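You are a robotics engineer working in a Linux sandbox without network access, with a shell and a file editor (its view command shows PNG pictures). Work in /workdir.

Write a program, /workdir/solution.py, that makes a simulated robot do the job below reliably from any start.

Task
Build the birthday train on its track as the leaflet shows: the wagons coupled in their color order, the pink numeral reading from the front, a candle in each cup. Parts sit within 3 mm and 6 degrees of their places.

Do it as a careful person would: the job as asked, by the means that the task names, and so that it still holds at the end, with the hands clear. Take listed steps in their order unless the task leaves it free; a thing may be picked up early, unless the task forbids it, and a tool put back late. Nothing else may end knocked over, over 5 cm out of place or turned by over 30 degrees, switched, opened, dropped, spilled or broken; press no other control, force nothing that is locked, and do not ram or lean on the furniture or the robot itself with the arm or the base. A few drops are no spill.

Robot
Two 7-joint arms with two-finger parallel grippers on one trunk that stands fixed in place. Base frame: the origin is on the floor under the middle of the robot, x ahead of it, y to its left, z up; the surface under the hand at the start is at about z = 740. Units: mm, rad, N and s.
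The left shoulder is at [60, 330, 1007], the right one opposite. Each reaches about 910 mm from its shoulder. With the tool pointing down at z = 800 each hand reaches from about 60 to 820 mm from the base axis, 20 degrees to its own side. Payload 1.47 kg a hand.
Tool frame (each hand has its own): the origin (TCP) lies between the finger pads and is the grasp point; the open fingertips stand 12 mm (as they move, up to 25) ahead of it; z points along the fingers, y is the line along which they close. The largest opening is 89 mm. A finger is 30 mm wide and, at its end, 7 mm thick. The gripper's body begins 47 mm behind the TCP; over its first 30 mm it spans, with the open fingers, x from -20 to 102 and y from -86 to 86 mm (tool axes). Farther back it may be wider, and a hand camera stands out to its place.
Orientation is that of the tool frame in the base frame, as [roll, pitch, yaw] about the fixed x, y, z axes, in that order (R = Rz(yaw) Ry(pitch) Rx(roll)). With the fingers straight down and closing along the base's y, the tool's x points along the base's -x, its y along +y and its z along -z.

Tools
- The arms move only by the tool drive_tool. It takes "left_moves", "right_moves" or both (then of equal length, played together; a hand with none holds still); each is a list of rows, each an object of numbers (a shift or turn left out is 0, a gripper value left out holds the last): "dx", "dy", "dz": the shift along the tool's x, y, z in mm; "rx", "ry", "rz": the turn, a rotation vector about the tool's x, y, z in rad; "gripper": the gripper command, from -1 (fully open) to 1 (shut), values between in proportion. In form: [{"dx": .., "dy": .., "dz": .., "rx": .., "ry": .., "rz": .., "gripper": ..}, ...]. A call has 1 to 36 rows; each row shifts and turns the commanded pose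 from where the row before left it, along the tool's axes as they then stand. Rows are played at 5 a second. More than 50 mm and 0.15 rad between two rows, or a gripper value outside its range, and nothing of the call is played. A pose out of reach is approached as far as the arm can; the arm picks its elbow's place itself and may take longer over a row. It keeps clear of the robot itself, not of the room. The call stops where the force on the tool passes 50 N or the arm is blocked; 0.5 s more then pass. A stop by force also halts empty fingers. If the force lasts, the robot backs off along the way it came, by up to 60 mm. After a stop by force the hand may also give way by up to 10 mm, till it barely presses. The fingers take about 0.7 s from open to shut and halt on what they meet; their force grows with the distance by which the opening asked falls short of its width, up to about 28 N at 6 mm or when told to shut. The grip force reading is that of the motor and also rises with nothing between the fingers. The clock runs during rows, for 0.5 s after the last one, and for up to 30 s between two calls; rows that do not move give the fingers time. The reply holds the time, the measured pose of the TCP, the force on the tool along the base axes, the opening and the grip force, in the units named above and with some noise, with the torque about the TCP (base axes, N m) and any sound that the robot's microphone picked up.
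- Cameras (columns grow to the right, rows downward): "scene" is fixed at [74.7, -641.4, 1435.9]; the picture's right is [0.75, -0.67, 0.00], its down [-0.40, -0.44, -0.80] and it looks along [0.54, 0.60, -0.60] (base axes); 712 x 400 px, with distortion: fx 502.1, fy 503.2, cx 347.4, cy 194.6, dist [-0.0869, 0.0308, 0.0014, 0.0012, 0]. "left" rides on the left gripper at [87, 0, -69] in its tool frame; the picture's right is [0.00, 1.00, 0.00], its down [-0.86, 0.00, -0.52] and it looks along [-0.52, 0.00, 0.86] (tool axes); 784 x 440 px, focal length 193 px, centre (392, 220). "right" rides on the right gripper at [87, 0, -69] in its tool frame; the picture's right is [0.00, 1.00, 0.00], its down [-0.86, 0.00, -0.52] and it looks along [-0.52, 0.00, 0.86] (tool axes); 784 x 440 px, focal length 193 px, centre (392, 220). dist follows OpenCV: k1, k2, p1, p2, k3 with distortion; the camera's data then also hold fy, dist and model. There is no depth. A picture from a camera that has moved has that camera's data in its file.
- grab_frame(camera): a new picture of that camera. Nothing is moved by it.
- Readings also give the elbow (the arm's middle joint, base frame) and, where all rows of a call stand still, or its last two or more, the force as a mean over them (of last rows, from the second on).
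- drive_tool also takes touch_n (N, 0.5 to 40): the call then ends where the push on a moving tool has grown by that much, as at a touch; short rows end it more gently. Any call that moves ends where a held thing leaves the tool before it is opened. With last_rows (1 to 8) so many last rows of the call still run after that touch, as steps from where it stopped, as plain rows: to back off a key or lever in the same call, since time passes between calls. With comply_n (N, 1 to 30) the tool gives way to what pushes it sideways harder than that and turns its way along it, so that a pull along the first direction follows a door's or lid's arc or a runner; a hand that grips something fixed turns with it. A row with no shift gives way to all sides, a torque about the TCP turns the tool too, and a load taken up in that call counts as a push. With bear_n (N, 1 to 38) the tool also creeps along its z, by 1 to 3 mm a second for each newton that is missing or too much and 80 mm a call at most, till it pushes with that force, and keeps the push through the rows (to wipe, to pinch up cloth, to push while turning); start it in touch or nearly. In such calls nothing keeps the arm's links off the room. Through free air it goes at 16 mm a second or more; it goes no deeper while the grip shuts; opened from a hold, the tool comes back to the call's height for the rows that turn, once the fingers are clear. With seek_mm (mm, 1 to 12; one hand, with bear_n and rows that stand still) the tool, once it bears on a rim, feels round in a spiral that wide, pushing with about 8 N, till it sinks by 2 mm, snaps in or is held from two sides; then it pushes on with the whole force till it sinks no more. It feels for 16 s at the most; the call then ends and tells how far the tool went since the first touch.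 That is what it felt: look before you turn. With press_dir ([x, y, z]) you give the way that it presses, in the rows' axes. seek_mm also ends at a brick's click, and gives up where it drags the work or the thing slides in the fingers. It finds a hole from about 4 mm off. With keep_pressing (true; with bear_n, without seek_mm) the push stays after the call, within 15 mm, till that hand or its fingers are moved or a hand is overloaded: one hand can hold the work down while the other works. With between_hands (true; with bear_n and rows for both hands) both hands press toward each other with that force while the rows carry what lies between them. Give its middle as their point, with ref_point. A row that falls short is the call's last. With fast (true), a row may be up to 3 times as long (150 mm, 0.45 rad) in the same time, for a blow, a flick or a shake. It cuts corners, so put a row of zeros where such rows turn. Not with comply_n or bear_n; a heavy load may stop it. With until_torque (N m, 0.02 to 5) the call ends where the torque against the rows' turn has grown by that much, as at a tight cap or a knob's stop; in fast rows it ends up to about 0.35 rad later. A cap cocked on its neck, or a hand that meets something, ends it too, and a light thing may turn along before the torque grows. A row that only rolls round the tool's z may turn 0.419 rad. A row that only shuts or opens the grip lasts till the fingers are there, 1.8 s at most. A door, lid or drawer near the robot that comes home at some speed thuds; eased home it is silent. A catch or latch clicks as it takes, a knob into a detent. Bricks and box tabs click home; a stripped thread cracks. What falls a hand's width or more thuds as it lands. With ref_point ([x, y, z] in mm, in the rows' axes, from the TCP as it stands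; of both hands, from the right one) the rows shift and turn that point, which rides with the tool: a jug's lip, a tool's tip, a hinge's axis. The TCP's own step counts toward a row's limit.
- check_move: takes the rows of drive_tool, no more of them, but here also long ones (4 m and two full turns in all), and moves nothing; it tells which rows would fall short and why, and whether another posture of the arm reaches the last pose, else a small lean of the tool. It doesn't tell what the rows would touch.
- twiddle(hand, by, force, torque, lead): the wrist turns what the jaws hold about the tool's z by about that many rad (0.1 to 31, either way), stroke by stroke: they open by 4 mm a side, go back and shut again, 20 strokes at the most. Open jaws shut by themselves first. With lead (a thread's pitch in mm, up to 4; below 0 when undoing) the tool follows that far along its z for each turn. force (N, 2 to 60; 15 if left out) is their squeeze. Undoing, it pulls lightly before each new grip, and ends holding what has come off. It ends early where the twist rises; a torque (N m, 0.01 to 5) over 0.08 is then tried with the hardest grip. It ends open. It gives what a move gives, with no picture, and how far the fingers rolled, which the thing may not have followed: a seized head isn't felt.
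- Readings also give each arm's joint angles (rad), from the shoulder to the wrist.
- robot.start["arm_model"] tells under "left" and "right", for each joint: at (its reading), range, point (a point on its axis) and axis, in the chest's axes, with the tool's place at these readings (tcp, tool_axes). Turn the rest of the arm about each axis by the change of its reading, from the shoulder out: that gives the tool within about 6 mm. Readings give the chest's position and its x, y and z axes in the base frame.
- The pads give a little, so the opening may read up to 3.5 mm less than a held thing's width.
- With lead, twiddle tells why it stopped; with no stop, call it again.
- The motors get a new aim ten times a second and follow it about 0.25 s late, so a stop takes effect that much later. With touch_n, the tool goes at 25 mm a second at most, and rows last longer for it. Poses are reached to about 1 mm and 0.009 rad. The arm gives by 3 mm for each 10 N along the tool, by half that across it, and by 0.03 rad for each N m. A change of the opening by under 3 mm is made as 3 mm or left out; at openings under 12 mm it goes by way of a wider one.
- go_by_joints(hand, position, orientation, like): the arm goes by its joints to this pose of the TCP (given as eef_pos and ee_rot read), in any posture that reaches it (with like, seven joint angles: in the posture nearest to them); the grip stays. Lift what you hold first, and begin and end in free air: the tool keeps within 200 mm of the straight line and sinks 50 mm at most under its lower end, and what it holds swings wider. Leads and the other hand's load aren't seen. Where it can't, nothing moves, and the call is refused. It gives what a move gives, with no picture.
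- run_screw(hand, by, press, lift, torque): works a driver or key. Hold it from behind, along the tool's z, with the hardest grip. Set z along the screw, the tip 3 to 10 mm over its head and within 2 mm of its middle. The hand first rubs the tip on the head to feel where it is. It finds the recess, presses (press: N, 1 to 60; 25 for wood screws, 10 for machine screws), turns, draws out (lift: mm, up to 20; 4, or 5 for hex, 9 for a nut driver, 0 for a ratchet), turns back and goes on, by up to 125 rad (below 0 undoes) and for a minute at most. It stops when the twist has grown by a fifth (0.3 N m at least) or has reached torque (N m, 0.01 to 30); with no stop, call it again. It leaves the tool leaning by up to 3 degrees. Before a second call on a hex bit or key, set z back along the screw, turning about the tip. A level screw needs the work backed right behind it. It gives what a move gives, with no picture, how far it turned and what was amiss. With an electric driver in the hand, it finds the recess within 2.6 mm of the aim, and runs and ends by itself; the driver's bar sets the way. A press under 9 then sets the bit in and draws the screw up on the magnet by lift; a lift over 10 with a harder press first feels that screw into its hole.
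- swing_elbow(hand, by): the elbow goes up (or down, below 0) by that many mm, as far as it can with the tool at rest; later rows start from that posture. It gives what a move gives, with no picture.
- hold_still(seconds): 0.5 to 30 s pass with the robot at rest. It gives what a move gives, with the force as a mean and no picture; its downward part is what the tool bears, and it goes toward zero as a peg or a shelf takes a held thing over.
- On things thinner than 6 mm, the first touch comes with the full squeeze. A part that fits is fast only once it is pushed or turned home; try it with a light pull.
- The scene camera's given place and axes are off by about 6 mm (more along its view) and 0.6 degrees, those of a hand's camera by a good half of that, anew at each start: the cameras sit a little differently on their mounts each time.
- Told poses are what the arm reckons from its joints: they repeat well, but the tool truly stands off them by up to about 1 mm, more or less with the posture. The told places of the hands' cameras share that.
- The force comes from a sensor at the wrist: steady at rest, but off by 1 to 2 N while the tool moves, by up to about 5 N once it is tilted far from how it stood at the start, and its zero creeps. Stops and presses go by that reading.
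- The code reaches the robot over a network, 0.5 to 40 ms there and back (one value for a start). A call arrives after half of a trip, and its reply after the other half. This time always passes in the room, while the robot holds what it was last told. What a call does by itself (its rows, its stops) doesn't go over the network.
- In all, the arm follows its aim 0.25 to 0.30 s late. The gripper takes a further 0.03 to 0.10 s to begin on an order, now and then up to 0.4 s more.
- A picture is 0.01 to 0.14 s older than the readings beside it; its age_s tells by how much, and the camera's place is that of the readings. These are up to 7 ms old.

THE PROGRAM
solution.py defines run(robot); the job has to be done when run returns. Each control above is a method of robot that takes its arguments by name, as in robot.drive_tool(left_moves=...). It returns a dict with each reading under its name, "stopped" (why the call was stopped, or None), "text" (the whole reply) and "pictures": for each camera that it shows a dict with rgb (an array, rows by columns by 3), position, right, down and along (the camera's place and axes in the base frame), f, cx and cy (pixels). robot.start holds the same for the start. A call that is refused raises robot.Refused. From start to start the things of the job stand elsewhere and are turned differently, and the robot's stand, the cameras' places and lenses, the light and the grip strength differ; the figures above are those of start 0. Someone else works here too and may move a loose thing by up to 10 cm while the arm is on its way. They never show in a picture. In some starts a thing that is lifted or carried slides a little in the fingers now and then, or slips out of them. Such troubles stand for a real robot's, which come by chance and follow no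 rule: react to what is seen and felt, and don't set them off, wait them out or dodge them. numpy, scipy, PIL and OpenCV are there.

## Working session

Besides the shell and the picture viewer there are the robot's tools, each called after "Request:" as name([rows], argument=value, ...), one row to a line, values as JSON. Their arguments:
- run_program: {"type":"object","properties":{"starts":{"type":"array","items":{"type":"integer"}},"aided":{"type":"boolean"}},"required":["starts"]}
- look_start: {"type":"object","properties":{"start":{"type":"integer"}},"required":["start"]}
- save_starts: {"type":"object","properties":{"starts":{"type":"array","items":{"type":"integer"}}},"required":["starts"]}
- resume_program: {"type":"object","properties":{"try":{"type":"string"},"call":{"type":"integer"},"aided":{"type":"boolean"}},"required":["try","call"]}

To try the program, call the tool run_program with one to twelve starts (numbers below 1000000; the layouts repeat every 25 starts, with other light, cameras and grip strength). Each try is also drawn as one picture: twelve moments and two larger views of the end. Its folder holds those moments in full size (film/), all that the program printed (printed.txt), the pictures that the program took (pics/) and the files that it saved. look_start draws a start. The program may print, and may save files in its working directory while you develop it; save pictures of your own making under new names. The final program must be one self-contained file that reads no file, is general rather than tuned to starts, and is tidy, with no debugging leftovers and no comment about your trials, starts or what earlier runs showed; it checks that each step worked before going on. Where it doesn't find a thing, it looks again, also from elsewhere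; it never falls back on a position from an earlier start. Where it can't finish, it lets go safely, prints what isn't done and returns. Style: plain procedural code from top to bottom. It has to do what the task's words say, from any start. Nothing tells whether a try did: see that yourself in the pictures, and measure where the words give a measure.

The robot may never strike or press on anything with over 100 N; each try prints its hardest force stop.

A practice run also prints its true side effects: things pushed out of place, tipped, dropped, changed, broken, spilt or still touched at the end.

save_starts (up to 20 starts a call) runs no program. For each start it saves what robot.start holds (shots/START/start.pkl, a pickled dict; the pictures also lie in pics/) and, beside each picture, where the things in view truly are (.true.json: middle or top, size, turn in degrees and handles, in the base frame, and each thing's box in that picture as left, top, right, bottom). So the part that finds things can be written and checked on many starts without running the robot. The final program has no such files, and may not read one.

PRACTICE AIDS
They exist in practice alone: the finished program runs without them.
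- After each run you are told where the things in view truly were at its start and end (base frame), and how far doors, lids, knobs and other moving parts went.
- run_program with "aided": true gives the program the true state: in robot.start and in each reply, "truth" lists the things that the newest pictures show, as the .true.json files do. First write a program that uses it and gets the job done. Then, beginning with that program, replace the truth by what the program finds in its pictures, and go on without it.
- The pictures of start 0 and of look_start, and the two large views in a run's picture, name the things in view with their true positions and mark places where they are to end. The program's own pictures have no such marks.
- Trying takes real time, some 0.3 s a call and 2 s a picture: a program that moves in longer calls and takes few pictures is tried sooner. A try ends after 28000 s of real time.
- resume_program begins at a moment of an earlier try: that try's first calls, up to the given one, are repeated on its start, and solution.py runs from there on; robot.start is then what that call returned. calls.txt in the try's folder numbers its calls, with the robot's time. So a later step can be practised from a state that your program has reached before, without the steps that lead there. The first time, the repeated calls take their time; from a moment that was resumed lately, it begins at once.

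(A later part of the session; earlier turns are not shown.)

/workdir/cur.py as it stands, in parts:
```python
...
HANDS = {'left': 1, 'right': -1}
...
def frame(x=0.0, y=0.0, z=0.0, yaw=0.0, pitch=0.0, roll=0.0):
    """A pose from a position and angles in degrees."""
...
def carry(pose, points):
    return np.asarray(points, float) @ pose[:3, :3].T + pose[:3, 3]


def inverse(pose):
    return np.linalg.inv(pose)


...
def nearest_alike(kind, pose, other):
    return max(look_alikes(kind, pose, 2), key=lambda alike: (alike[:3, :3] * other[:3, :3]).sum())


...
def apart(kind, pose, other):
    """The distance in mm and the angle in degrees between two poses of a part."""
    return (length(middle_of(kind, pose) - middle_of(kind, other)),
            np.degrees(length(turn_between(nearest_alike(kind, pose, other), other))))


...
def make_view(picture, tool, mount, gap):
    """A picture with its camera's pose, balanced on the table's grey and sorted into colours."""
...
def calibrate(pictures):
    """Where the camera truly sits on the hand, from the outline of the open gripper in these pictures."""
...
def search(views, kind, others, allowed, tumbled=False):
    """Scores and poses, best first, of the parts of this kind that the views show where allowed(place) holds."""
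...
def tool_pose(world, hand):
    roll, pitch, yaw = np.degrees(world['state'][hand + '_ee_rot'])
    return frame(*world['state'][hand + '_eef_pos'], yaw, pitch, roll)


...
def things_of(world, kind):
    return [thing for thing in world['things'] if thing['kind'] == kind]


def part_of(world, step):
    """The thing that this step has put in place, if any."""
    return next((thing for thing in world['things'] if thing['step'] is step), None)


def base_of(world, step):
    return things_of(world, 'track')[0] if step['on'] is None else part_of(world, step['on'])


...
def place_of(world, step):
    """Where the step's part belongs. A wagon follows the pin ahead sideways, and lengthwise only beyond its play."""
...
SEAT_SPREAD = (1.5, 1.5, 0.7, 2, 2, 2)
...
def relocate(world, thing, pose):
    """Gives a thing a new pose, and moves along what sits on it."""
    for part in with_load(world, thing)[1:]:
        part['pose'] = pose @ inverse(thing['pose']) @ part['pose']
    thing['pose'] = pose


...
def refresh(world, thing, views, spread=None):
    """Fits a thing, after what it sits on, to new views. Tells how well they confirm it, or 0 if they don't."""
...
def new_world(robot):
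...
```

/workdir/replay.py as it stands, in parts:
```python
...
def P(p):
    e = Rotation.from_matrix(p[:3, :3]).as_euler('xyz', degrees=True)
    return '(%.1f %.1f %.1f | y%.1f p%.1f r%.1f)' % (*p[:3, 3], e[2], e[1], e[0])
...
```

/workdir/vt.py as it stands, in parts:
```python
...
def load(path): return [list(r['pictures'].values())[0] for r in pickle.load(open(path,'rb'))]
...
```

```bash
cd /workdir && grep -n "look_around" runs/031_start2003/trace.txt; tail -150 runs/031_start2003/trace.txt | grep -v "   #" | cut -c1-210
```

```text
136:  100.0 look_around 
188:  148.1 look_around 
944:  520.5 look_around 
975:  542.0 look_around 
1050:  593.5 look_around 
1082:  615.1 look_around 
  570.2     fit306 track v[97, 98, 99] q0.88 (534.6 163.5 740.1 | y-90.0 p0.1 r-0.0) moved(0.0 -0.0 0.1) 0.0deg TRUE err(-0.3 -1.5 -28.3) yaw -90.0
  570.2     fit307 blue v[97, 98, 99] q0.90 (535.3 -52.2 752.7 | y-90.1 p-1.1 r-0.2) moved(0.5 0.2 1.1) 1.1deg TRUE err(-0.6 -0.8 0.6) yaw -90.0
  570.2   sits_right True [1.3 1.1] [0.2s]
  570.2     fit308 track v[97, 98, 99] q0.88 (534.6 163.5 740.1 | y-90.0 p0.1 r-0.0) moved(-0.0 -0.0 0.1) 0.0deg TRUE err(-0.3 -1.5 -28.3) yaw -90.0
  570.2     fit309 orange v[97, 98, 99] q0.93 (535.6 -152.2 752.5 | y-89.7 p0.3 r0.3) moved(0.6 2.3 1.1) 0.5deg TRUE err(-0.4 -0.1 0.4) yaw -90.0
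  570.2   sits_right True [2.5 0.5] [0.2s]
  570.2     fit310 track v[97, 98, 99] q0.88 (534.6 163.6 740.1 | y-90.0 p0.1 r-0.0) moved(-0.0 0.0 0.1) 0.0deg TRUE err(-0.3 -1.4 -28.3) yaw -90.0
  570.2     fit311 blue v[97, 98, 99] q0.90 (535.3 -52.1 752.2 | y-90.0 p-1.1 r-0.2) moved(0.0 0.1 0.6) 0.1deg TRUE err(-0.6 -0.7 0.1) yaw -90.0
  570.2     fit312 cup v[97, 98, 99] q0.88 (534.8 -30.1 774.6 | y-90.0 p0.0 r0.0) moved(-0.6 -0.3 0.8) 0.0deg TRUE err(-0.2 -1.1 0.6) yaw -144.0
  570.2   sits_right True [1.1 0. ] [0.3s]
  570.2     fit313 track v[97, 98, 99] q0.88 (534.6 163.5 740.1 | y-90.0 p0.1 r-0.0) moved(0.0 -0.0 0.1) 0.0deg TRUE err(-0.3 -1.5 -28.3) yaw -90.0
  570.2     fit314 blue v[97, 98, 99] q0.90 (535.3 -52.1 752.2 | y-90.0 p-1.1 r-0.2) moved(-0.0 0.0 0.6) 0.0deg TRUE err(-0.6 -0.7 0.1) yaw -90.0
  570.2     fit315 cup v[97, 98, 99] q0.90 (535.4 -74.0 775.3 | y-90.0 p0.1 r-0.1) moved(0.1 -0.3 0.7) 0.2deg TRUE err(-0.5 -0.0 1.3) yaw -142.0
  570.2   sits_right True [0.8 0.2] [0.3s]
  570.2     fit316 track v[97, 98, 99] q0.88 (534.6 163.6 740.1 | y-90.0 p0.1 r-0.0) moved(-0.0 0.0 0.1) 0.0deg TRUE err(-0.3 -1.4 -28.3) yaw -90.0
  570.2     fit317 orange v[97, 98, 99] q0.93 (535.6 -152.4 751.9 | y-89.7 p0.3 r0.3) moved(-0.0 -0.2 0.6) 0.0deg TRUE err(-0.4 -0.3 -0.2) yaw -90.0
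  570.2     fit318 cup v[97, 98, 99] q0.97 (535.6 -130.0 774.7 | y-89.7 p-0.3 r-0.0) moved(0.2 0.4 0.7) 0.3deg TRUE err(-0.4 0.0 0.7) yaw 112.0
  570.2   sits_right True [0.9 0.3] [0.3s]
  570.2     fit319 track v[97, 98, 99] q0.88 (534.6 163.5 740.1 | y-90.0 p0.1 r-0.0) moved(0.0 -0.0 0.1) 0.0deg TRUE err(-0.3 -1.5 -28.3) yaw -90.0
  570.2     fit320 orange v[97, 98, 99] q0.92 (535.6 -152.3 751.9 | y-89.7 p0.3 r0.3) moved(0.0 0.1 0.6) 0.0deg TRUE err(-0.4 -0.2 -0.1) yaw -90.0
  570.2     fit321 cup v[97, 98, 99] q0.86 (535.2 -173.8 774.9 | y-89.7 p0.1 r0.3) moved(-0.4 0.6 1.1) 0.3deg TRUE err(-0.8 0.2 0.9) yaw -67.0
  570.2   sits_right True [1.3 0.3] [0.3s]
  570.2     fit322 track v[97, 98, 99] q0.88 (534.6 163.5 740.1 | y-90.0 p0.1 r-0.1) moved(-0.0 -0.0 0.1) 0.0deg TRUE err(-0.3 -1.5 -28.3) yaw -90.0
  570.2     fit323 blue v[97, 98, 99] q0.90 (535.3 -52.1 752.2 | y-90.1 p-1.1 r-0.2) moved(-0.0 0.0 0.6) 0.0deg TRUE err(-0.6 -0.7 0.1) yaw -90.0
  570.2     fit324 cup v[97, 98, 99] q0.88 (534.8 -30.0 773.9 | y-90.0 p0.0 r0.0) moved(-0.0 0.1 0.2) 0.0deg TRUE err(-0.2 -1.0 -0.1) yaw -144.0
  570.2     fit325 candle v[97, 98, 99] q1.00 (534.7 -30.4 778.9 | y-89.9 p-0.1 r-0.2) moved(-0.1 -0.4 0.0) 0.2deg TRUE err(-0.2 -0.4 0.4) yaw -45.0
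  570.2   sits_right True [0.3 0.2] [0.3s]
  570.2     fit326 track v[97, 98, 99] q0.88 (534.6 163.5 740.1 | y-90.0 p0.1 r-0.1) moved(-0.0 0.0 0.1) 0.0deg TRUE err(-0.3 -1.5 -28.3) yaw -90.0
  570.2     fit327 blue v[97, 98, 99] q0.90 (535.3 -52.2 752.2 | y-90.1 p-1.1 r-0.2) moved(0.0 -0.0 0.6) 0.0deg TRUE err(-0.6 -0.7 0.1) yaw -90.0
  570.2     fit328 cup v[97, 98, 99] q0.90 (535.4 -74.0 774.8 | y-90.0 p0.1 r-0.1) moved(-0.0 0.0 0.2) 0.0deg TRUE err(-0.5 0.0 0.8) yaw -142.0
  570.2     fit329 candle v[97, 98, 99] q1.00 (535.7 -74.6 779.8 | y-89.9 p-0.0 r0.0) moved(0.2 -0.6 0.0) 0.1deg TRUE err(-0.4 -0.5 1.3) yaw -30.0
  570.2   sits_right True [0.6 0.1] [0.3s]
  570.2     fit330 track v[97, 98, 99] q0.89 (534.6 163.5 740.1 | y-90.0 p0.1 r-0.1) moved(0.0 -0.0 0.1) 0.0deg TRUE err(-0.3 -1.5 -28.3) yaw -90.0
  570.2     fit331 orange v[97, 98, 99] q0.93 (535.6 -152.3 751.9 | y-89.7 p0.3 r0.3) moved(-0.0 0.0 0.6) 0.0deg TRUE err(-0.5 -0.3 -0.1) yaw -90.0
  570.2     fit332 cup v[97, 98, 99] q0.96 (535.6 -130.1 774.2 | y-89.8 p-0.3 r-0.0) moved(-0.0 -0.1 0.2) 0.0deg TRUE err(-0.4 -0.1 0.2) yaw 112.0
  570.2     fit333 candle v[97, 98, 99] q1.00 (535.9 -129.4 779.2 | y-89.7 p-0.1 r-0.1) moved(0.4 0.7 -0.0) 0.1deg TRUE err(-0.0 -0.3 0.7) yaw -180.0
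  570.2   sits_right True [0.9 0.1] [0.3s]
  570.2     fit334 track v[97, 98, 99] q0.88 (534.6 163.5 740.1 | y-90.0 p0.1 r-0.1) moved(-0.0 0.0 0.1) 0.0deg TRUE err(-0.3 -1.5 -28.3) yaw -90.0
  570.2     fit335 orange v[97, 98, 99] q0.92 (535.6 -152.3 751.9 | y-89.7 p0.3 r0.3) moved(0.0 -0.0 0.6) 0.0deg TRUE err(-0.5 -0.3 -0.2) yaw -90.0
  570.2     fit336 cup v[97, 98, 99] q0.87 (535.1 -174.1 774.1 | y-89.7 p0.1 r0.3) moved(-0.1 -0.3 0.3) 0.0deg TRUE err(-0.9 -0.1 0.1) yaw -67.0
  570.2     fit337 candle v[97, 98, 99] q1.00 (535.2 -173.7 779.1 | y-89.8 p-0.2 r-0.2) moved(0.1 0.4 -0.0) 0.3deg TRUE err(-0.7 0.4 0.6) yaw -180.0
  570.2   sits_right True [0.5 0.3] [0.3s]
  570.2   strays blue [[-0.3, -0.3, 0.2, -0.2, 0.1], [0.6, 0.6, 0.8, 0.1, 0.0]] [0.0s]
  570.2   strays orange [[-1.8, -2.2, -3.0, -2.2, -2.7], [0.7, 0.7, 1.1, 0.2, 0.4]] [0.0s]
  570.2 true_up 
  570.2   strays orange [[-1.8, -2.2, -3.0, -2.2, -2.7], [0.7, 0.7, 1.1, 0.2, 0.4]] [0.0s]
  586.3   lower False (45.0, 4, 5) [0.0s]
  593.5 look_around 
  604.6   make_view v100 (533.8 112.4 901.7 | y85.3 p-11.7 r180.0) [0.1s]
  609.9   make_view v101 (534.4 113.9 900.4 | y-24.7 p-11.9 r-179.8) [0.1s]
  615.1   make_view v102 (533.9 113.9 900.4 | y-134.5 p-11.7 r-179.8) [0.1s]
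  615.1     fit338 track v[100, 101, 102] q0.86 (535.2 164.1 739.6 | y-90.0 p0.1 r-0.1) moved(0.6 0.3 -0.4) 0.0deg TRUE err(0.3 -0.9 -28.8) yaw -90.0
  615.1     fit339 track v[100, 101, 102] q0.86 (535.1 164.1 739.5 | y-90.0 p0.1 r-0.1) moved(-0.0 0.0 -0.5) 0.0deg TRUE err(0.3 -0.9 -28.8) yaw -90.0
  615.1     fit340 boiler v[100, 101, 102] q0.83 (535.5 184.0 772.6 | y-90.1 p-0.8 r-0.2) moved(0.3 0.3 -0.7) 0.8deg TRUE err(0.6 0.8 -1.9) yaw -90.0
  615.1   sits_right True [1.  0.8] [0.2s]
  615.1     fit341 track v[100, 101, 102] q0.85 (535.1 164.2 739.5 | y-90.0 p0.1 r-0.1) moved(-0.0 0.0 -0.5) 0.0deg TRUE err(0.3 -0.8 -28.8) yaw -90.0
  615.1     fit342 cab v[100, 101, 102] q0.94 (535.1 132.7 780.4 | y-89.8 p-0.2 r0.1) moved(-0.1 0.6 -1.0) 0.3deg TRUE err(1.0 -0.2 -1.6) yaw 0.0
  615.1   sits_right True [1.3 0.3] [0.2s]
  615.1     fit343 track v[100, 101, 102] q0.85 (535.1 164.2 739.5 | y-90.0 p0.1 r-0.1) moved(-0.0 0.0 -0.5) 0.0deg TRUE err(0.3 -0.8 -28.8) yaw -90.0
  615.1     fit344 boiler v[100, 101, 102] q0.83 (535.5 183.9 772.8 | y-90.2 p-0.8 r-0.2) moved(0.0 -0.1 -0.4) 0.0deg TRUE err(0.6 0.8 -1.7) yaw -90.0
  615.1     fit345 stack v[100, 101, 102] q1.00 (535.7 200.3 814.8 | y-90.2 p0.0 r0.4) moved(-0.0 0.0 -0.5) 0.4deg TRUE err(0.6 0.3 -1.5) yaw 172.0
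  615.1   sits_right True [0.5 0.4] [0.2s]
  615.1     fit346 track v[100, 101, 102] q0.85 (535.1 164.2 739.5 | y-90.0 p0.1 r-0.1) moved(-0.0 0.0 -0.5) 0.0deg TRUE err(0.3 -0.8 -28.8) yaw -90.0
  615.1     fit347 purple v[100, 101, 102] q0.93 (535.5 50.1 750.9 | y-90.2 p-1.3 r-0.7) moved(0.2 -0.0 -0.3) 1.5deg TRUE err(0.7 0.6 -1.2) yaw -90.0
  615.1   sits_right True [0.6 1.5] [0.2s]
  615.1     fit348 track v[100, 101, 102] q0.85 (535.1 164.2 739.4 | y-90.0 p0.1 r-0.1) moved(-0.0 -0.0 -0.6) 0.0deg TRUE err(0.3 -0.8 -28.8) yaw -90.0
  615.1     fit349 purple v[100, 101, 102] q0.93 (535.5 50.1 751.1 | y-90.2 p-1.3 r-0.8) moved(-0.0 0.0 -0.2) 0.0deg TRUE err(0.7 0.6 -1.0) yaw -90.0
  615.1     fit350 numeral v[100, 101, 102] q0.97 (535.2 50.4 773.2 | y-90.3 p0.4 r-0.1) moved(-0.6 -0.2 0.2) 0.4deg TRUE err(0.2 0.2 -0.8) yaw -90.0
  615.1   sits_right True [0.7 0.4] [0.3s]
  615.1 look_around 
  630.8   make_view v103 (534.6 -101.9 900.1 | y-84.4 p-12.1 r179.9) [0.1s]
  636.1   make_view v104 (534.5 -102.1 900.3 | y25.4 p-11.8 r-179.7) [0.1s]
  641.3   make_view v105 (534.3 -101.8 900.1 | y135.6 p-12.0 r-179.9) [0.1s]
  641.3     fit351 track v[103, 104, 105] q0.88 (534.1 163.9 740.3 | y-89.9 p0.1 r-0.1) moved(-1.0 -0.3 0.3) 0.1deg TRUE err(-0.5 -1.1 -28.0) yaw -90.0
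  641.3     fit352 track v[103, 104, 105] q0.87 (534.1 163.8 740.4 | y-89.8 p0.1 r-0.1) moved(0.0 -0.1 0.4) 0.0deg TRUE err(-0.4 -1.2 -28.0) yaw -90.0
  641.3     fit353 blue v[103, 104, 105] q0.91 (535.2 -52.8 752.9 | y-90.6 p-0.5 r-0.1) moved(0.5 -0.6 1.0) 0.9deg TRUE err(0.2 -0.5 0.8) yaw -91.0
  641.3   sits_right True [1.2 0.9] [0.2s]
  641.3     fit354 track v[103, 104, 105] q0.87 (534.1 163.9 740.4 | y-89.8 p0.1 r-0.1) moved(-0.0 0.0 0.4) 0.0deg TRUE err(-0.4 -1.1 -28.0) yaw -90.0
  641.3     fit355 orange v[103, 104, 105] q0.91 (535.1 -154.7 752.5 | y-88.7 p0.6 r0.1) moved(0.3 -0.5 0.8) 1.3deg TRUE err(0.1 0.3 0.4) yaw -89.0
  641.3   sits_right True [1.1 1.3] [0.2s]
  641.3     fit356 track v[103, 104, 105] q0.87 (534.1 163.9 740.4 | y-89.8 p0.1 r-0.1) moved(0.0 0.0 0.4) 0.0deg TRUE err(-0.4 -1.1 -28.0) yaw -90.0
  641.3     fit357 blue v[103, 104, 105] q0.90 (535.2 -52.7 752.4 | y-90.6 p-0.5 r-0.1) moved(-0.0 0.0 0.5) 0.0deg TRUE err(0.2 -0.5 0.3) yaw -91.0
  641.3     fit358 cup v[103, 104, 105] q0.85 (534.9 -30.8 774.9 | y-90.7 p0.1 r-0.0) moved(-0.6 -0.3 0.7) 0.1deg TRUE err(-0.1 -0.8 0.9) yaw -144.0
  641.3   sits_right True [0.9 0.1] [0.3s]
  641.3     fit359 track v[103, 104, 105] q0.89 (534.1 163.8 740.5 | y-89.8 p0.2 r-0.1) moved(0.0 -0.1 0.5) 0.0deg TRUE err(-0.4 -1.2 -28.0) yaw -90.0
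  641.3     fit360 blue v[103, 104, 105] q0.91 (535.2 -52.7 752.4 | y-90.7 p-0.5 r-0.1) moved(-0.0 0.1 0.5) 0.0deg TRUE err(0.2 -0.4 0.3) yaw -91.0
  641.3     fit361 cup v[103, 104, 105] q0.87 (535.1 -74.7 775.1 | y-90.6 p0.6 r0.2) moved(0.2 -0.2 0.6) 0.6deg TRUE err(0.1 0.2 1.1) yaw -142.0
  641.3   sits_right True [0.7 0.6] [0.3s]
  641.3     fit362 track v[103, 104, 105] q0.87 (534.1 163.8 740.5 | y-89.9 p0.2 r-0.1) moved(0.0 -0.0 0.5) 0.0deg TRUE err(-0.4 -1.2 -28.0) yaw -90.0
  641.3     fit363 orange v[103, 104, 105] q0.92 (535.1 -154.8 752.0 | y-88.6 p0.6 r0.1) moved(-0.0 -0.0 0.5) 0.0deg TRUE err(0.1 0.2 -0.0) yaw -89.0
  641.3     fit364 cup v[103, 104, 105] q0.96 (534.7 -132.4 774.9 | y-88.8 p0.1 r-0.3) moved(0.1 0.7 0.6) 0.3deg TRUE err(-0.3 -0.4 0.9) yaw 113.0
  641.3   sits_right True [0.9 0.3] [0.3s]
  641.3     fit365 track v[103, 104, 105] q0.87 (534.1 163.8 740.5 | y-89.8 p0.2 r-0.1) moved(-0.0 -0.0 0.5) 0.0deg TRUE err(-0.4 -1.2 -28.0) yaw -90.0
  641.3     fit366 orange v[103, 104, 105] q0.92 (535.1 -154.8 752.0 | y-88.7 p0.7 r0.1) moved(-0.0 0.0 0.5) 0.0deg TRUE err(0.0 0.2 -0.1) yaw -89.0
  641.3     fit367 cup v[103, 104, 105] q0.79 (535.1 -176.4 774.6 | y-88.7 p0.1 r0.1) moved(-0.5 0.6 0.9) 0.2deg TRUE err(0.1 0.5 0.6) yaw -66.0
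  641.3   sits_right True [1.1 0.2] [0.2s]
  641.3     fit368 track v[103, 104, 105] q0.87 (534.1 163.8 740.5 | y-89.8 p0.2 r-0.1) moved(-0.0 0.0 0.5) 0.0deg TRUE err(-0.4 -1.2 -28.0) yaw -90.0
  641.3     fit369 blue v[103, 104, 105] q0.91 (535.2 -52.7 752.4 | y-90.7 p-0.4 r-0.1) moved(0.0 0.0 0.5) 0.0deg TRUE err(0.2 -0.4 0.3) yaw -91.0
  641.3     fit370 cup v[103, 104, 105] q0.87 (534.9 -30.8 774.3 | y-90.7 p0.1 r-0.0) moved(-0.0 0.1 0.2) 0.0deg TRUE err(-0.1 -0.8 0.3) yaw -144.0
  641.3     fit371 candle v[103, 104, 105] q1.00 (534.8 -31.3 779.3 | y-90.6 p-0.1 r-0.1) moved(-0.1 -0.5 0.0) 0.2deg TRUE err(-0.1 -0.2 0.8) yaw -45.0
  641.3   sits_right True [0.4 0.2] [0.3s]
  641.3     fit372 track v[103, 104, 105] q0.88 (534.1 163.8 740.5 | y-89.8 p0.2 r-0.1) moved(0.0 -0.0 0.5) 0.0deg TRUE err(-0.4 -1.2 -28.0) yaw -90.0
  641.3     fit373 blue v[103, 104, 105] q0.90 (535.2 -52.7 752.3 | y-90.7 p-0.4 r-0.1) moved(-0.0 0.0 0.6) 0.0deg TRUE err(0.2 -0.4 0.3) yaw -91.0
  641.3     fit374 cup v[103, 104, 105] q0.86 (535.1 -74.6 774.7 | y-90.6 p0.6 r0.2) moved(-0.0 0.1 0.2) 0.0deg TRUE err(0.1 0.3 0.7) yaw -142.0
  641.3     fit375 candle v[103, 104, 105] q1.00 (535.3 -75.3 779.7 | y-90.9 p0.1 r-0.1) moved(0.2 -0.6 -0.0) 0.4deg TRUE err(0.3 -0.4 1.2) yaw -31.0
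  641.3   sits_right True [0.7 0.4] [0.3s]
  641.3     fit376 track v[103, 104, 105] q0.88 (534.1 163.8 740.5 | y-89.8 p0.2 r-0.1) moved(-0.0 0.0 0.5) 0.0deg TRUE err(-0.4 -1.2 -28.1) yaw -90.0
  641.3     fit377 orange v[103, 104, 105] q0.93 (535.1 -154.8 752.0 | y-88.6 p0.7 r0.1) moved(-0.0 -0.0 0.5) 0.0deg TRUE err(0.1 0.2 -0.1) yaw -89.0
  641.3     fit378 cup v[103, 104, 105] q0.96 (534.6 -132.4 774.4 | y-88.8 p0.1 r-0.3) moved(-0.1 -0.1 0.2) 0.0deg TRUE err(-0.3 -0.5 0.4) yaw 113.0
  641.3     fit379 candle v[103, 104, 105] q1.00 (535.0 -131.9 779.4 | y-88.8 p-0.1 r-0.1) moved(0.4 0.5 -0.0) 0.1deg TRUE err(0.1 0.1 0.9) yaw -179.0
  641.3   sits_right True [0.7 0.1] [0.3s]
  641.3     fit380 track v[103, 104, 105] q0.88 (534.1 163.8 740.5 | y-89.8 p0.2 r-0.1) moved(0.0 -0.0 0.5) 0.0deg TRUE err(-0.4 -1.2 -28.1) yaw -90.0
  641.3     fit381 orange v[103, 104, 105] q0.92 (535.1 -154.8 752.0 | y-88.6 p0.7 r0.1) moved(-0.0 0.0 0.5) 0.0deg TRUE err(0.1 0.2 -0.1) yaw -89.0
  641.3     fit382 cup v[103, 104, 105] q0.81 (535.0 -176.7 773.9 | y-88.8 p0.1 r0.1) moved(-0.2 -0.3 0.2) 0.0deg TRUE err(-0.0 0.3 -0.1) yaw -66.0
  641.3     fit383 candle v[103, 104, 105] q1.00 (535.2 -176.3 778.9 | y-88.8 p-0.1 r-0.1) moved(0.3 0.4 -0.0) 0.2deg TRUE err(0.3 0.7 0.4) yaw -179.0
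  641.3   sits_right True [0.6 0.2] [0.3s]
  641.3   strays blue [[0.5, 0.6, 1.1, 0.6, 0.9], [0.5, 0.2, 0.4, 0.2, 0.1]] [0.0s]
  641.3   strays orange [[0.8, 0.3, -0.4, 0.6, -0.0], [0.0, -0.3, 0.0, -0.2, 0.2]] [0.0s]
```

```bash
cd /workdir && sed -n 322,372p runs/029_start2003/calls.txt | cut -c1-200; ls runs/029_start2003/pics | sed -n 1,400p | tr '\n' ' ' | cut -c1-3000; cat runs/029_start2003/pics/384_right.json
```

```text
322 498.7 s grab_frame
323 499.8 s drive_tool
324 503.0 s drive_tool
325 504.0 s drive_tool
326 505.5 s drive_tool
327 505.5 s grab_frame
328 509.8 s drive_tool
329 511.5 s go_by_joints
330 512.9 s drive_tool
331 517.2 s drive_tool
332 517.2 s grab_frame
333 522.4 s drive_tool
334 522.4 s grab_frame
335 527.6 s drive_tool
336 527.6 s grab_frame
337 535.6 s drive_tool
338 537.6 s go_by_joints
339 538.9 s drive_tool
340 543.5 s drive_tool
341 544.4 s drive_tool
342 544.4 s grab_frame
343 549.6 s drive_tool
344 549.6 s grab_frame
345 554.8 s drive_tool
346 554.8 s grab_frame
347 557.3 s drive_tool
348 559.4 s drive_tool
349 559.4 s grab_frame
350 564.6 s drive_tool
351 564.6 s grab_frame
352 569.9 s drive_tool
353 569.9 s grab_frame
354 577.0 s drive_tool
355 577.9 s go_by_joints
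356 577.9 s check_move
357 585.7 s drive_tool
358 586.4 s drive_tool
359 587.4 s drive_tool
360 588.1 s drive_tool
361 588.1 s grab_frame
362 589.2 s drive_tool
363 591.6 s drive_tool
364 591.6 s grab_frame
365 592.7 s drive_tool
366 594.1 s drive_tool
367 597.1 s drive_tool
368 597.1 s grab_frame
369 598.4 s drive_tool
370 598.4 s grab_frame
371 599.6 s drive_tool
372 601.3 s drive_tool
000_left.json 000_left.png 000_right.json 000_right.png 000_scene.json 000_scene.png 006_right.json 006_right.png 009_right.json 009_right.png 011_right.json 011_right.png 014_right.json 014_right.png 020_left.json 020_left.png 023_left.json 023_left.png 025_left.json 025_left.png 028_left.json 028_left.png 034_left.json 034_left.png 042_right.json 042_right.png 045_right.json 045_right.png 048_right.json 048_right.png 056_left.json 056_left.png 059_left.json 059_left.png 063_left.json 063_left.png 065_left.json 065_left.png 078_left.json 078_left.png 082_left.json 082_left.png 086_left.json 086_left.png 090_left.json 090_left.png 092_left.json 092_left.png 097_left.json 097_left.png 1003_left.json 1003_left.png 1011_left.json 1011_left.png 1013_left.json 1013_left.png 1015_left.json 1015_left.png 1019_left.json 1019_left.png 1022_left.json 1022_left.png 1025_left.json 1025_left.png 102_left.json 102_left.png 1035_right.json 1035_right.png 1038_right.json 1038_right.png 1042_right.json 1042_right.png 1045_right.json 1045_right.png 1053_right.json 1053_right.png 1065_left.json 1065_left.png 1067_left.json 1067_left.png 1069_left.json 1069_left.png 106_left.json 106_left.png 1073_left.json 1073_left.png 1076_left.json 1076_left.png 1079_left.json 1079_left.png 110_left.json 110_left.png 112_left.json 112_left.png 117_left.json 117_left.png 122_left.json 122_left.png 125_left.json 125_left.png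 129_left.json 129_left.png 131_left.json 131_left.png 136_left.json 136_left.png 141_left.json 141_left.png 144_left.json 144_left.png 148_left.json 148_left.png 150_left.json 150_left.png 155_left.json 155_left.png 160_left.json 160_left.png 163_left.json 163_left.png 166_left.json 166_left.png 169_left.json 169_left.png 174_left.json 174_left.png 179_left.json 179_left.png 182_left.json 182_left.png 185_left.json 185_left.png 187_left.json 187_left.png 193_left.json 193_left.png 200_right.json 200_right.png 203_right.json 203_right.png 207_right.json 207_right.png 210_right.json 210_right.png 215_right.json 215_right.png 220_right.json 220_right.png 224_right.json 224_right.png 228_right.json 228_right.png 230_right.json 230_right.png 236_right.json 236_right.png 240_right.json 240_right.png 243_right.json 243_right.png 246_right.json 246_right.png 248_right.json 248_right.png 273_right.json 273_right.png 278_right.json 278_right.png 282_right.json 282_right.png 285_right.json 285_right.png 289_right.json 289_right.png 291_right.json 291_right.png 296_right.json 296_right.png 300_right.json 300_right.png 303_right.json 303_right.png 307_right.json 307_right.png 309_right.json 309_right.png 314_right.json 314_right.png 318_right.json 318_right.png 321_right.json 321_right.png 324_right.json 324_right.png 327_right.json 327_right.png 332_right.json 332_right.png 336_right.json 336_right.png 339_right.json 339_right.png 342_right.json 342_right.png 344_right.json 344_right.png 350_right.json 350_right.png 354_right.json 354_right.png 357_right.json 357_right.pn
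{"position": [543.2, -172.3, 986.8], "right": [-0.9953, -0.096, -0.0038], "down": [-0.0918, 0.9388, 0.3319], "along": [-0.0283, 0.3307, -0.9433], "f": 192.9, "cx": 392.0, "cy": 220.0, "age_s": 0.029}
```

```bash
cd /workdir && cat src/g_plan* && cat seatq.py dev.py
```

```text
# ---------------------------------------------------------------- choosing hand and grasp

# Where the pads take a part: the part's axis along which they close, the width there,
# the point between the pads, how far the fingertips reach past it, and a cost.
GRIPS = {'boiler': [('y', 32, (0, 0, 24.5), 7.5, 0), ('x', 56, (0, 0, 24.5), -7, 2)],
         'cab': [('y', 40, (0, 0, 44.5), 10.5, 0), ('y', 35.4, (0, 0, 16), 8, 1.5), ('z', 46, (0, 0, 23), 4, 3)],
         'stack': [('y', 25, (0, 0, 27), 8, 0), ('y', 15.5, (0, 0, 2), 4, 2), ('z', 31.3, (0, 0, 15.6), 4, 3)],
         'cup': [('y', 22, (0, 0, 15.5), 4.3, 0), ('y', 22, (0, 0, 18), 2.5, 1.5), ('y', 16.2, (0, 0, 1), 1.5, 2),
                 ('z', 20, (0, 0, 10), 4, 3)],
         'candle': [('y', 12, (0, 0, 52), 10, 0), ('y', 12, (0, 0, 20), 4, 2), ('z', 71, (0, 0, 35.5), 4, 3.5)],
         'numeral': [('y', 12, (3, 0, 40), 10, 0), ('x', 40, (0, 0, 27.5), 8, 0.5), ('z', 64, (8, 0, 32), 4, 3)],
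         **dict.fromkeys(WAGONS, [('y', 40, (0, 0, 26), 4.5, 0),
                                  *(('x', 80, (0, y, z), 5, 2) for y in (-14, 14) for z in (17, 24))])}
CLOSING = {'x': frame(yaw=90), 'y': frame(), 'z': frame(roll=90)}
# That point's offset from the pad's middle line, a limit to the fingertips' reach past it, and a cost.
PAD_PLACES = [(0, 99, 0), (7, 99, 0.5), (-7, 99, 0.5), (0, 3, 0.8), (4.5, 3, 0.9), (-4.5, 3, 0.9),
              (8, 3, 1.1), (-8, 3, 1.1), (12.5, 3, 1.6), (-12.5, 3, 1.6)]
PITCHES = [quarter + angle for quarter in range(0, 360, 90) for angle in (0, 10, 20, 35, 45, 55, 70, 80)]
HOVER = 45.0
SLACK = 9.0


@functools.lru_cache(maxsize=None)
def grasps(kind):
    """The tool's poses in the part's frame at which only the pads meet it, their widths and costs."""
    model, found = SHAPES[kind], []
    for (axis, width, point, depth, cost), pitch, flip, (side, limit, extra) in itertools.product(
            GRIPS[kind], PITCHES, (0, 180), PAD_PLACES):
        tool = (frame(*point) @ CLOSING[axis] @ frame(pitch=pitch) @ frame(yaw=flip, roll=180)
                @ frame(side, 0, min(depth, limit) - fingertip(width)))
        points = carry(tool, np.vstack(hand_points(width, width + SLACK)))
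        if (depth_in(model, points[length(points - model['middle']) < model['radius'] + 1]) < -0.7).all():
            found.append((tool, width, cost + extra))
    return tuple(map(np.array, zip(*found)))


def tool_costs(world, maps, hand, tools, widths):
    """How awkward each tool pose is for this hand; infinite where it is out of reach or meets something."""
    costs = np.full(len(tools), np.inf)
    tilt = np.degrees(np.arccos((-tools[:, 2, 2]).clip(-1, 1)))
    index = np.nonzero((tilt < 62) & (abs(tools[:, 2, 1]) < 0.55) & (tools[:, 1, 3] * HANDS[hand] > -330))[0]
    stretch, twist, bend, _ = posture(world['shoulder'][hand], frame(z=HOVER) @ tools[index])
    costs[index] = np.where((stretch < 640) & (stretch > 220) & (abs(twist) < 2.8) & (bend > 0.3),
                            (tilt[index] / 35) ** 2 + 6 * tools[index, 2, 1] ** 2 + np.maximum(stretch - 610, 0) / 40
                            + 2 * np.maximum(abs(twist) - 2.2, 0) + 3 * np.maximum(0.6 - bend, 0), np.inf)
    for banned_hand, banned in world['banned']:
        if banned_hand == hand:
            costs[(length((tools - banned)[:, :3, 3]) < 30) & ((tools * banned)[:, :3, :3].sum((1, 2)) > 2.95)] = np.inf
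    for width in set(widths):
        index = np.nonzero(np.isfinite(costs) & (widths == width))[0]
        room = clearance(world, maps, hand, tools[index], width, width + SLACK)
        costs[index] += np.where(room > 1.2, 0.15 * np.maximum(3 - room, 0), np.inf)
    return costs


def grasp_costs(world, maps, kind, poses):
    """For each hand and grasp: the least cost over these poses of the part, and which pose gives it."""
    tools, widths, _ = grasps(kind)
    everywhere = (np.array(poses)[:, None] @ tools).reshape(-1, 4, 4)
    costs = np.array([tool_costs(world, maps, hand, everywhere, np.tile(widths, len(poses))) for hand in HANDS])
    costs = costs.reshape(2, len(poses), -1)
    return costs.min(1), costs.argmin(1)


def free_spots(world, maps, kind, near):
    """A few open places on the table, close to the points given."""
    bare = (maps['fingers'] == 0) & (cv2.morphologyEx(world['bare'], cv2.MORPH_CLOSE, square(91)) > 0)
    room = cv2.distanceTransform(bare.astype(np.uint8), cv2.DIST_L2, 3)
    spots = np.array(list(itertools.product(range(300, 700, 20), range(-480, 481, 20))), float)
    spare = room[cells(spots)] - SHAPES[kind]['radius']
    costs = sum(length(spots - point[:2]) for point in near) / 500 - np.minimum(spare, 110) / 80
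    chosen = []
    for index in np.argsort(costs):
        if spare[index] > 25 and len(chosen) < 6 and all(length(spots[index] - spot) > 110 for spot, _ in chosen):
            chosen.append((spots[index], costs[index] - costs.min()))
    return chosen


def stopovers(world, maps, kind, pose, goal):
    """Poses in which the part may be set down on its way, with their costs."""
    rests = RESTS[kind][:1] if pose[2, 2] > 0.8 else RESTS[kind]
    return [(resting(kind, rest, yaw, *spot), cost + (rest != (0, 0)))
            for spot, cost in free_spots(world, maps, kind, (pose[:3, 3], goal[:3, 3]))
            for rest in rests for yaw in distinct_yaws(kind, rest, 30)]


def rough_plan(world, maps, thing):
    """A pinch from above at any turn, good enough to lift the part out of a tight spot."""
    kind, pose = thing['kind'], thing['pose']
    middle, options = carry(pose, SHAPES[kind]['solids'][0][1].mean(0)), []
    for heading, lean, side, depth in itertools.product(range(0, 360, 10), (0, 20, 40), range(-12, 13, 6), (0, 2, 4)):
        across = carry(inverse(frame(*middle, heading)) @ pose, SHAPES[kind]['points'])[:, 1]
        width = np.ceil(np.ptp(across))
        tool = (frame(*middle, heading) @ hand_pose(0, (across.min() + across.max()) / 2, 0, 0, lean)
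                @ frame(side, 0, depth - fingertip(min(width, 89))))
        options.append((tool, min(width, 89), np.inf if width > 80 else width / 30 + abs(side) / 6 - depth / 2))
    tools, widths, grip_costs = map(np.array, zip(*options))
    total = np.array([tool_costs(world, maps, hand, tools, widths) + grip_costs for hand in HANDS])
    side, best = np.unravel_index(total.argmin(), total.shape)
    if not np.isfinite(total[side, best]):
        world['banned'] = []
        lose(world, thing, 'the fingers have no room round it')
    grasp = inverse(pose) @ tools[best]
    return dict(hand=list(HANDS)[side], width=widths[best], grasp=grasp, approach=grasp, target=pose, leg='rough')


def plan_transfer(world, thing, goal):
    """The first leg of the cheapest way to get the part to its goal.

    A round part that stands on its head is first tipped over, just above the table.
    """
    kind, pose = thing['kind'], thing['pose']
    maps = obstacle_maps(world, thing)
    on_head = kind in ROUND and pose[2, 2] < -0.8
    for spot, _ in free_spots(world, maps, kind, [pose[:3, 3]])[:1] if on_head else []:
        goal = resting(kind, (105, 0), 0, *spot, TABLE + 8)
    tools, widths, grip_costs = grasps(kind)
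    sources = look_alikes(kind, pose)
    if kind == 'boiler':
        pivot = frame(*GRIPS[kind][0][2])
        sources += [pose @ pivot @ frame(roll=roll) @ inverse(pivot) for roll in (-20, -13, -7, 7, 13, 20)]
    at_source, source_index = grasp_costs(world, maps, kind, sources)
    places = [goal]
    costs, choices = ([found] for found in grasp_costs(world, maps, kind, look_alikes(kind, goal)))
    onward = np.array(costs)
    if (at_source + costs[0] + grip_costs).min() > 6:
        extras = [0]
        for place, extra in stopovers(world, maps, kind, pose, goal):
            for column, entry in zip((places, extras, costs, choices),
                                     (place, extra, *grasp_costs(world, maps, kind, look_alikes(kind, place, 30)))):
                column.append(entry)
        costs, remaining = np.array(costs), np.append(0, np.full(len(places) - 1, np.inf))
        for _ in range(4):
            onward = costs + remaining[:, None, None]
            remaining[1:] = ((costs + onward.min(0) + grip_costs).min((1, 2)) + extras + 4)[1:]
    total = at_source + onward.min(0) + grip_costs
    for side, hand in enumerate(HANDS):
        away = length((world['aim'][hand] - home(world, hand))[:3, 3]) > 10
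        total[side] += abs(pose[1, 3] + goal[1, 3] - 2 * world['shoulder'][hand][1]) / 2000 - 0.15 * away
    side, grasp = np.unravel_index(total.argmin(), total.shape)
    if not np.isfinite(total[side, grasp]):
        return rough_plan(world, maps, thing)
    place = onward[:, side, grasp].argmin()
    source = sources[source_index[side, grasp]]
    thing['pose'] = nearest_alike(kind, pose, source)
    return dict(hand=list(HANDS)[side], width=widths[grasp], grasp=tools[grasp],
                approach=inverse(thing['pose']) @ source @ tools[grasp], leg='stopover' if place or on_head else 'last',
                target=look_alikes(kind, places[place], 30 if place else 15)[choices[place][side, grasp]])


def checked_plan(world, thing, goal):
    """A plan whose whole way the robot confirms."""
    for count in range(12):
        plan = plan_transfer(world, thing, goal)
        hand = plan['hand']
        use_hand(world, hand)
        take, give = thing['pose'] @ plan['approach'], plan['target'] @ plan['grasp']
        there = [raised(take, HOVER + 10), take, raised(take, HOVER)]
        if in_reach(world, hand, [*there, raised(give, HOVER + 10), give]):
            return plan
        if length((world['aim'][hand] - home(world, hand))[:3, 3]) > 10 and count == 0:
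            park(world, hand)
        else:
            world['banned'].append((hand, give if in_reach(world, hand, there) else take))
    raise Setback('no way there is in reach')
import sys,glob,pickle,collections,numpy as np
S=collections.defaultdict(list)
for run in sum((glob.glob(f'/workdir/runs/{n}_start*') for n in sys.argv[1].split(',')),[]):
    for f in pickle.load(open(run+'/fits.pkl','rb')):
        if 'guess' in f and tuple(f['spread'])==(1.5,1.5,0.7,2,2,2) and f['about'] is not None: S[f['kind'],len(f['views'])>1].append(f['result'][1])
for k in sorted(S): print(k,len(S[k]),'lowest',np.sort(S[k])[:5].round(2),'median %.2f'%np.median(S[k]))
import sys, pickle, glob, time, importlib.util, os
def build(out='/workdir/cur.py'):
    open(out,'w').write(''.join(open(f).read() for f in sorted(glob.glob('/workdir/src/*.py'))))
build()
from cur import *
import cur
from vt import tile
def tool_of(p):
    st=p['state']; h=p['hand']; r,pi,y=np.degrees(st[h+'_ee_rot']); return frame(*st[h+'_eef_pos'],y,pi,r)
NAME={'train track':'track','engine boiler':'boiler','smoke stack':'stack','engine cab':'cab','purple wagon':'purple','blue wagon':'blue','orange wagon':'orange','number four':'numeral','candle cup':'cup','birthday candle':'candle'}
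def truth_poses(T):
    out=[]
    for t in T:
        k=NAME.get(t['name'])
        if k is None: continue
        dx={'track':-165,'purple':1.2,'blue':1.2,'orange':1.2,'boiler':2.5}.get(k,0)
        out.append((k,frame(*t['centre'][:2],746 if k=='candle' else 740,t['yaw'])@frame(dx)))
    c=np.array([P[:3,3] for k,P in out if k=='candle']); d=c[-1]-c[0]
    if len(c)==4: out.append(('rack',frame(*c.mean(0)[:2],740,np.degrees(np.arctan2(d[1],d[0])))))
    return out
STARTS=(0,2,5,8,9,11,13,15,16,19,22,23)
XS=pickle.load(open('/workdir/grip_cam.pkl','rb'))[1]
def mount_of(s,h):
    x=XS[s,h]; M=CAMERA_MOUNT.copy(); M[:3,3]+=x[:3]; M[:3,:3]=M[:3,:3]@Rotation.from_rotvec(x[3:]/100).as_matrix(); return M
def survey_of(s):
    D=pickle.load(open(f'/workdir/runs/012_start{s}/log.pkl','rb'))
    return [make_view(p,tool_of(p),mount_of(s,p['hand']),88.8) for p in D['survey']],truth_poses(D['truth']),D
def img(v): return np.clip(v['rgb'][:,:,::-1],0,255).astype(np.uint8)
```

```bash
cd /workdir && cat > t_2003.py <<'EOF'
import pickle, json
from replay import *
from PIL import Image
start = pickle.load(open('shots/2003/start.pkl', 'rb'))
def cam(d): 
    m = np.eye(4); m[:3, :3] = np.column_stack([d['right'], d['down'], d['along']]); m[:3, 3] = d['position']
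    u, _, v = np.linalg.svd(m[:3, :3]); m[:3, :3] = u @ v
    return m
told = {h: inverse(tool_pose(dict(state=start), h)) @ cam(start['pictures'][h]) for h in HANDS}
def pic(name):
    d = json.load(open(f'runs/029_start2003/pics/{name}.json')); d['rgb'] = np.array(Image.open(f'runs/029_start2003/pics/{name}.png').convert('RGB')); return d
mount = {'right': calibrate([pic(n + '_right') for n in ('006', '009', '011', '014')])[0], 'left': calibrate([pic(n + '_left') for n in ('020', '023', '025', '028')])[0]}
def view(name):
    h = name.split('_')[1]; d = pic(name); return make_view(d, cam(d) @ inverse(told[h]), mount[h], 89)
class R: pass
R.start = start
world = new_world(R)
track = things_of(world, 'track')[0]; track['pose'] = frame(535, 165, 740, -90)
for step in world['steps']:
    thing = next(t for t in things_of(world, step['kind']) if t['step'] is None)
    thing.update(pose=place_of(world, step), parent=base_of(world, step), step=step, lead=None)
for names, kinds in ((['373_left', '375_left', '378_left'], ('boiler', 'cab', 'stack', 'purple', 'numeral')), (['384_right', '386_right', '388_right'], ('blue', 'orange', 'cup', 'candle')), (['392_right', '394_right', '396_right'], ('blue', 'orange'))):
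    views = [view(n) for n in names]
    print(names, 'track', refresh(world, track, views), P(track['pose']))
    for step in world['steps']:
        if step['kind'] in kinds:
            t = part_of(world, step); relocate(world, t, nearest_alike(t['kind'], place_of(world, step), t['pose']))
            q = refresh(world, t, views, SEAT_SPREAD)
            print('  %-14s q%.2f' % (step['name'], q), P(t['pose']), np.round(apart(t['kind'], t['pose'], place_of(world, step)), 1), np.round(carry(inverse(place_of(world, step)), t['pose'][:3, 3]), 1))
EOF
OMP_NUM_THREADS=1 python3 t_2003.py
```

```text
['373_left', '375_left', '378_left'] track 0.8769726247987117 (535.6 164.2 739.0 | y-90.1 p0.0 r-0.0)
  boiler         q0.86 (535.6 183.5 772.8 | y-89.9 p-1.0 r0.0) [0.2 1. ] [ 0.3 -0.1  0.2]
  cab            q0.93 (535.4 132.4 780.6 | y-90.2 p0.3 r-0.2) [0.4 0.3] [-0.3 -0.2 -0.4]
  smoke stack    q0.95 (535.4 199.6 815.2 | y-89.8 p-0.2 r0.9) [0.5 0.9] [ 0.3 -0.2 -0. ]
  purple wagon   q0.92 (535.2 51.3 750.8 | y-90.4 p-0.7 r-0.4) [1.3 0.9] [-1.1 -0.2 -0.1]
  numeral        q0.96 (535.0 51.7 773.3 | y-90.1 p0.2 r0.2) [0.7 0.4] [-0.1 -0.4  0.5]
['384_right', '386_right', '388_right'] track 0.8947807933194155 (534.9 164.2 739.7 | y-90.0 p0.1 r-0.1)
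  blue wagon     q0.91 (534.5 -49.7 751.9 | y-90.2 p-0.5 r-0.0) [1.3 0.6] [-1.1 -0.2 -0.4]
  orange wagon   q0.92 (535.0 -149.9 751.8 | y-89.2 p-0.1 r-0.4) [2.9 0.9] [-2.8  0.3 -0.4]
  cup 1          q0.83 (534.8 -27.4 774.3 | y-90.1 p-0.2 r-0.4) [0.4 0.5] [-0.1  0.1  0.4]
  cup 2          q0.90 (534.1 -71.1 774.5 | y-90.3 p-0.1 r0.2) [0.7 0.3] [-0.4 -0.4  0.2]
  cup 3          q0.94 (534.5 -127.5 774.2 | y-88.8 p-0.2 r0.6) [0.6 0.7] [-0.3 -0.3  0.2]
  cup 4          q0.80 (536.0 -171.4 774.3 | y-89.1 p-0.3 r0.0) [0.7 0.3] [-0.4  0.4  0.1]
  candle 1       q0.99 (535.2 -27.6 779.0 | y-90.0 p-0.1 r-0.1) [0.5 0.2] [ 0.2  0.4 -0. ]
  candle 2       q1.00 (533.9 -71.4 779.4 | y-90.0 p-0.0 r0.1) [0.3 0.2] [ 0.3 -0.1 -0. ]
  candle 3       q1.00 (534.9 -127.5 779.1 | y-88.6 p0.1 r0.1) [0.4 0.2] [-0.   0.4  0. ]
  candle 4       q1.00 (535.7 -171.2 779.3 | y-89.1 p-0.0 r0.1) [0.4 0.1] [-0.1 -0.3 -0. ]
['392_right', '394_right', '396_right'] track 0.9181818181818182 (534.8 164.5 739.6 | y-90.0 p-0.0 r-0.1)
  blue wagon     q0.91 (534.6 -50.1 752.0 | y-90.2 p-0.6 r-0.0) [1.7 0.7] [-1.5 -0.2  0.6]
  orange wagon   q0.90 (534.9 -150.3 752.2 | y-89.2 p-0.6 r-0.5) [3.3 1.1] [-3.1  0.3  0.7]
```

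```bash
cd /workdir && cat > seatd.py <<'EOF'
import sys, glob, re, collections, numpy as np
S = collections.defaultdict(list)
for run in sum((sorted(glob.glob(f'/workdir/runs/{n}_start*')) for n in sys.argv[1].split(',')), []):
    try: L = open(run + '/trace.txt').read().split('\n')
    except OSError: continue
    for i, l in enumerate(L):
        m = re.search(r'sits_right (\w+) \[\s*([\d.]+)\s+([\d.]+)\s*\]', l)
        if m:
            f = re.search(r'fit\d+ (\w+) v\[([^\]]*)\] q([\d.]+)', L[i - 1])
            S[f.group(1), ',' in f.group(2)].append((float(m.group(2)), float(m.group(3)), float(f.group(3)), m.group(1) == 'True', run[-13:], i))
for k in sorted(S):
    a = S[k]; ok = [x for x in a if x[3]]
    print(k, len(a), 'dist', sorted(x[0] for x in ok)[-4:], 'angle', sorted(x[1] for x in ok)[-3:], 'q', sorted(x[2] for x in ok)[:3], 'FALSE', [x for x in a if not x[3]])
EOF
ls runs | cut -c1-3 | uniq -c | tail -16; python3 seatd.py 019,020,021,022,023,024,025,026,028,031
```

```text
      8 015
      1 016
     10 017
     12 018
     12 019
      1 020
      1 021
     12 022
      1 023
      1 024
     12 025
     12 026
     12 027
      8 028
     12 029
      1 031
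('blue', False) 58 dist [1.4, 1.4, 1.6, 1.6] angle [1.0, 1.2, 1.4] q [0.78, 0.8, 0.83] FALSE []
('blue', True) 78 dist [2.1, 2.2, 2.3, 2.4] angle [1.7, 1.7, 1.8] q [0.68, 0.71, 0.73] FALSE []
('boiler', False) 58 dist [1.8, 1.8, 1.8, 1.9] angle [1.5, 1.5, 1.7] q [0.57, 0.64, 0.65] FALSE [(1.6, 1.1, 0.48, False, 's/019_start37', 114), (1.6, 0.8, 0.51, False, 's/025_start87', 171)]
('boiler', True) 78 dist [1.2, 1.3, 1.4, 1.5] angle [1.4, 1.4, 1.4] q [0.58, 0.6, 0.6] FALSE [(0.6, 1.3, 0.55, False, 's/025_start87', 1185)]
('cab', False) 58 dist [1.0, 1.1, 1.2, 1.2] angle [2.1, 2.5, 2.5] q [0.64, 0.67, 0.67] FALSE []
('cab', True) 78 dist [1.4, 1.4, 1.4, 1.4] angle [1.7, 2.2, 2.4] q [0.67, 0.68, 0.69] FALSE []
('candle', False) 232 dist [2.1, 2.1, 2.2, 2.2] angle [1.7, 1.8, 1.8] q [0.87, 0.91, 0.91] FALSE []
('candle', True) 308 dist [1.0, 1.1, 1.1, 1.1] angle [0.9, 0.9, 1.0] q [0.8, 0.82, 0.84] FALSE []
('cup', False) 232 dist [1.2, 1.2, 1.3, 1.3] angle [1.3, 1.3, 1.4] q [0.61, 0.64, 0.65] FALSE [(0.8, 0.4, 0.44, False, 's/022_start56', 679)]
('cup', True) 311 dist [1.2, 1.2, 1.3, 1.3] angle [1.1, 1.1, 1.2] q [0.55, 0.56, 0.56] FALSE []
('numeral', False) 58 dist [0.8, 0.8, 0.8, 0.9] angle [1.5, 1.6, 1.9] q [0.73, 0.75, 0.79] FALSE []
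('numeral', True) 78 dist [0.8, 0.9, 1.0, 1.3] angle [0.8, 0.8, 0.9] q [0.84, 0.88, 0.88] FALSE []
('orange', False) 58 dist [1.5, 1.5, 1.5, 1.8] angle [1.4, 1.6, 1.9] q [0.75, 0.83, 0.84] FALSE []
('orange', True) 78 dist [2.2, 2.2, 2.5, 2.6] angle [1.6, 1.8, 1.9] q [0.64, 0.66, 0.67] FALSE []
('purple', False) 58 dist [1.2, 1.2, 1.5, 1.5] angle [0.8, 0.9, 0.9] q [0.83, 0.84, 0.84] FALSE []
('purple', True) 78 dist [1.4, 1.6, 1.6, 1.7] angle [2.7, 3.1, 4.4] q [0.73, 0.73, 0.75] FALSE []
('stack', False) 58 dist [1.0, 1.0, 1.1, 1.2] angle [0.8, 0.9, 1.2] q [0.78, 0.8, 0.84] FALSE []
('stack', True) 77 dist [1.1, 1.1, 1.1, 1.2] angle [0.9, 0.9, 1.0] q [0.84, 0.85, 0.85] FALSE []
```

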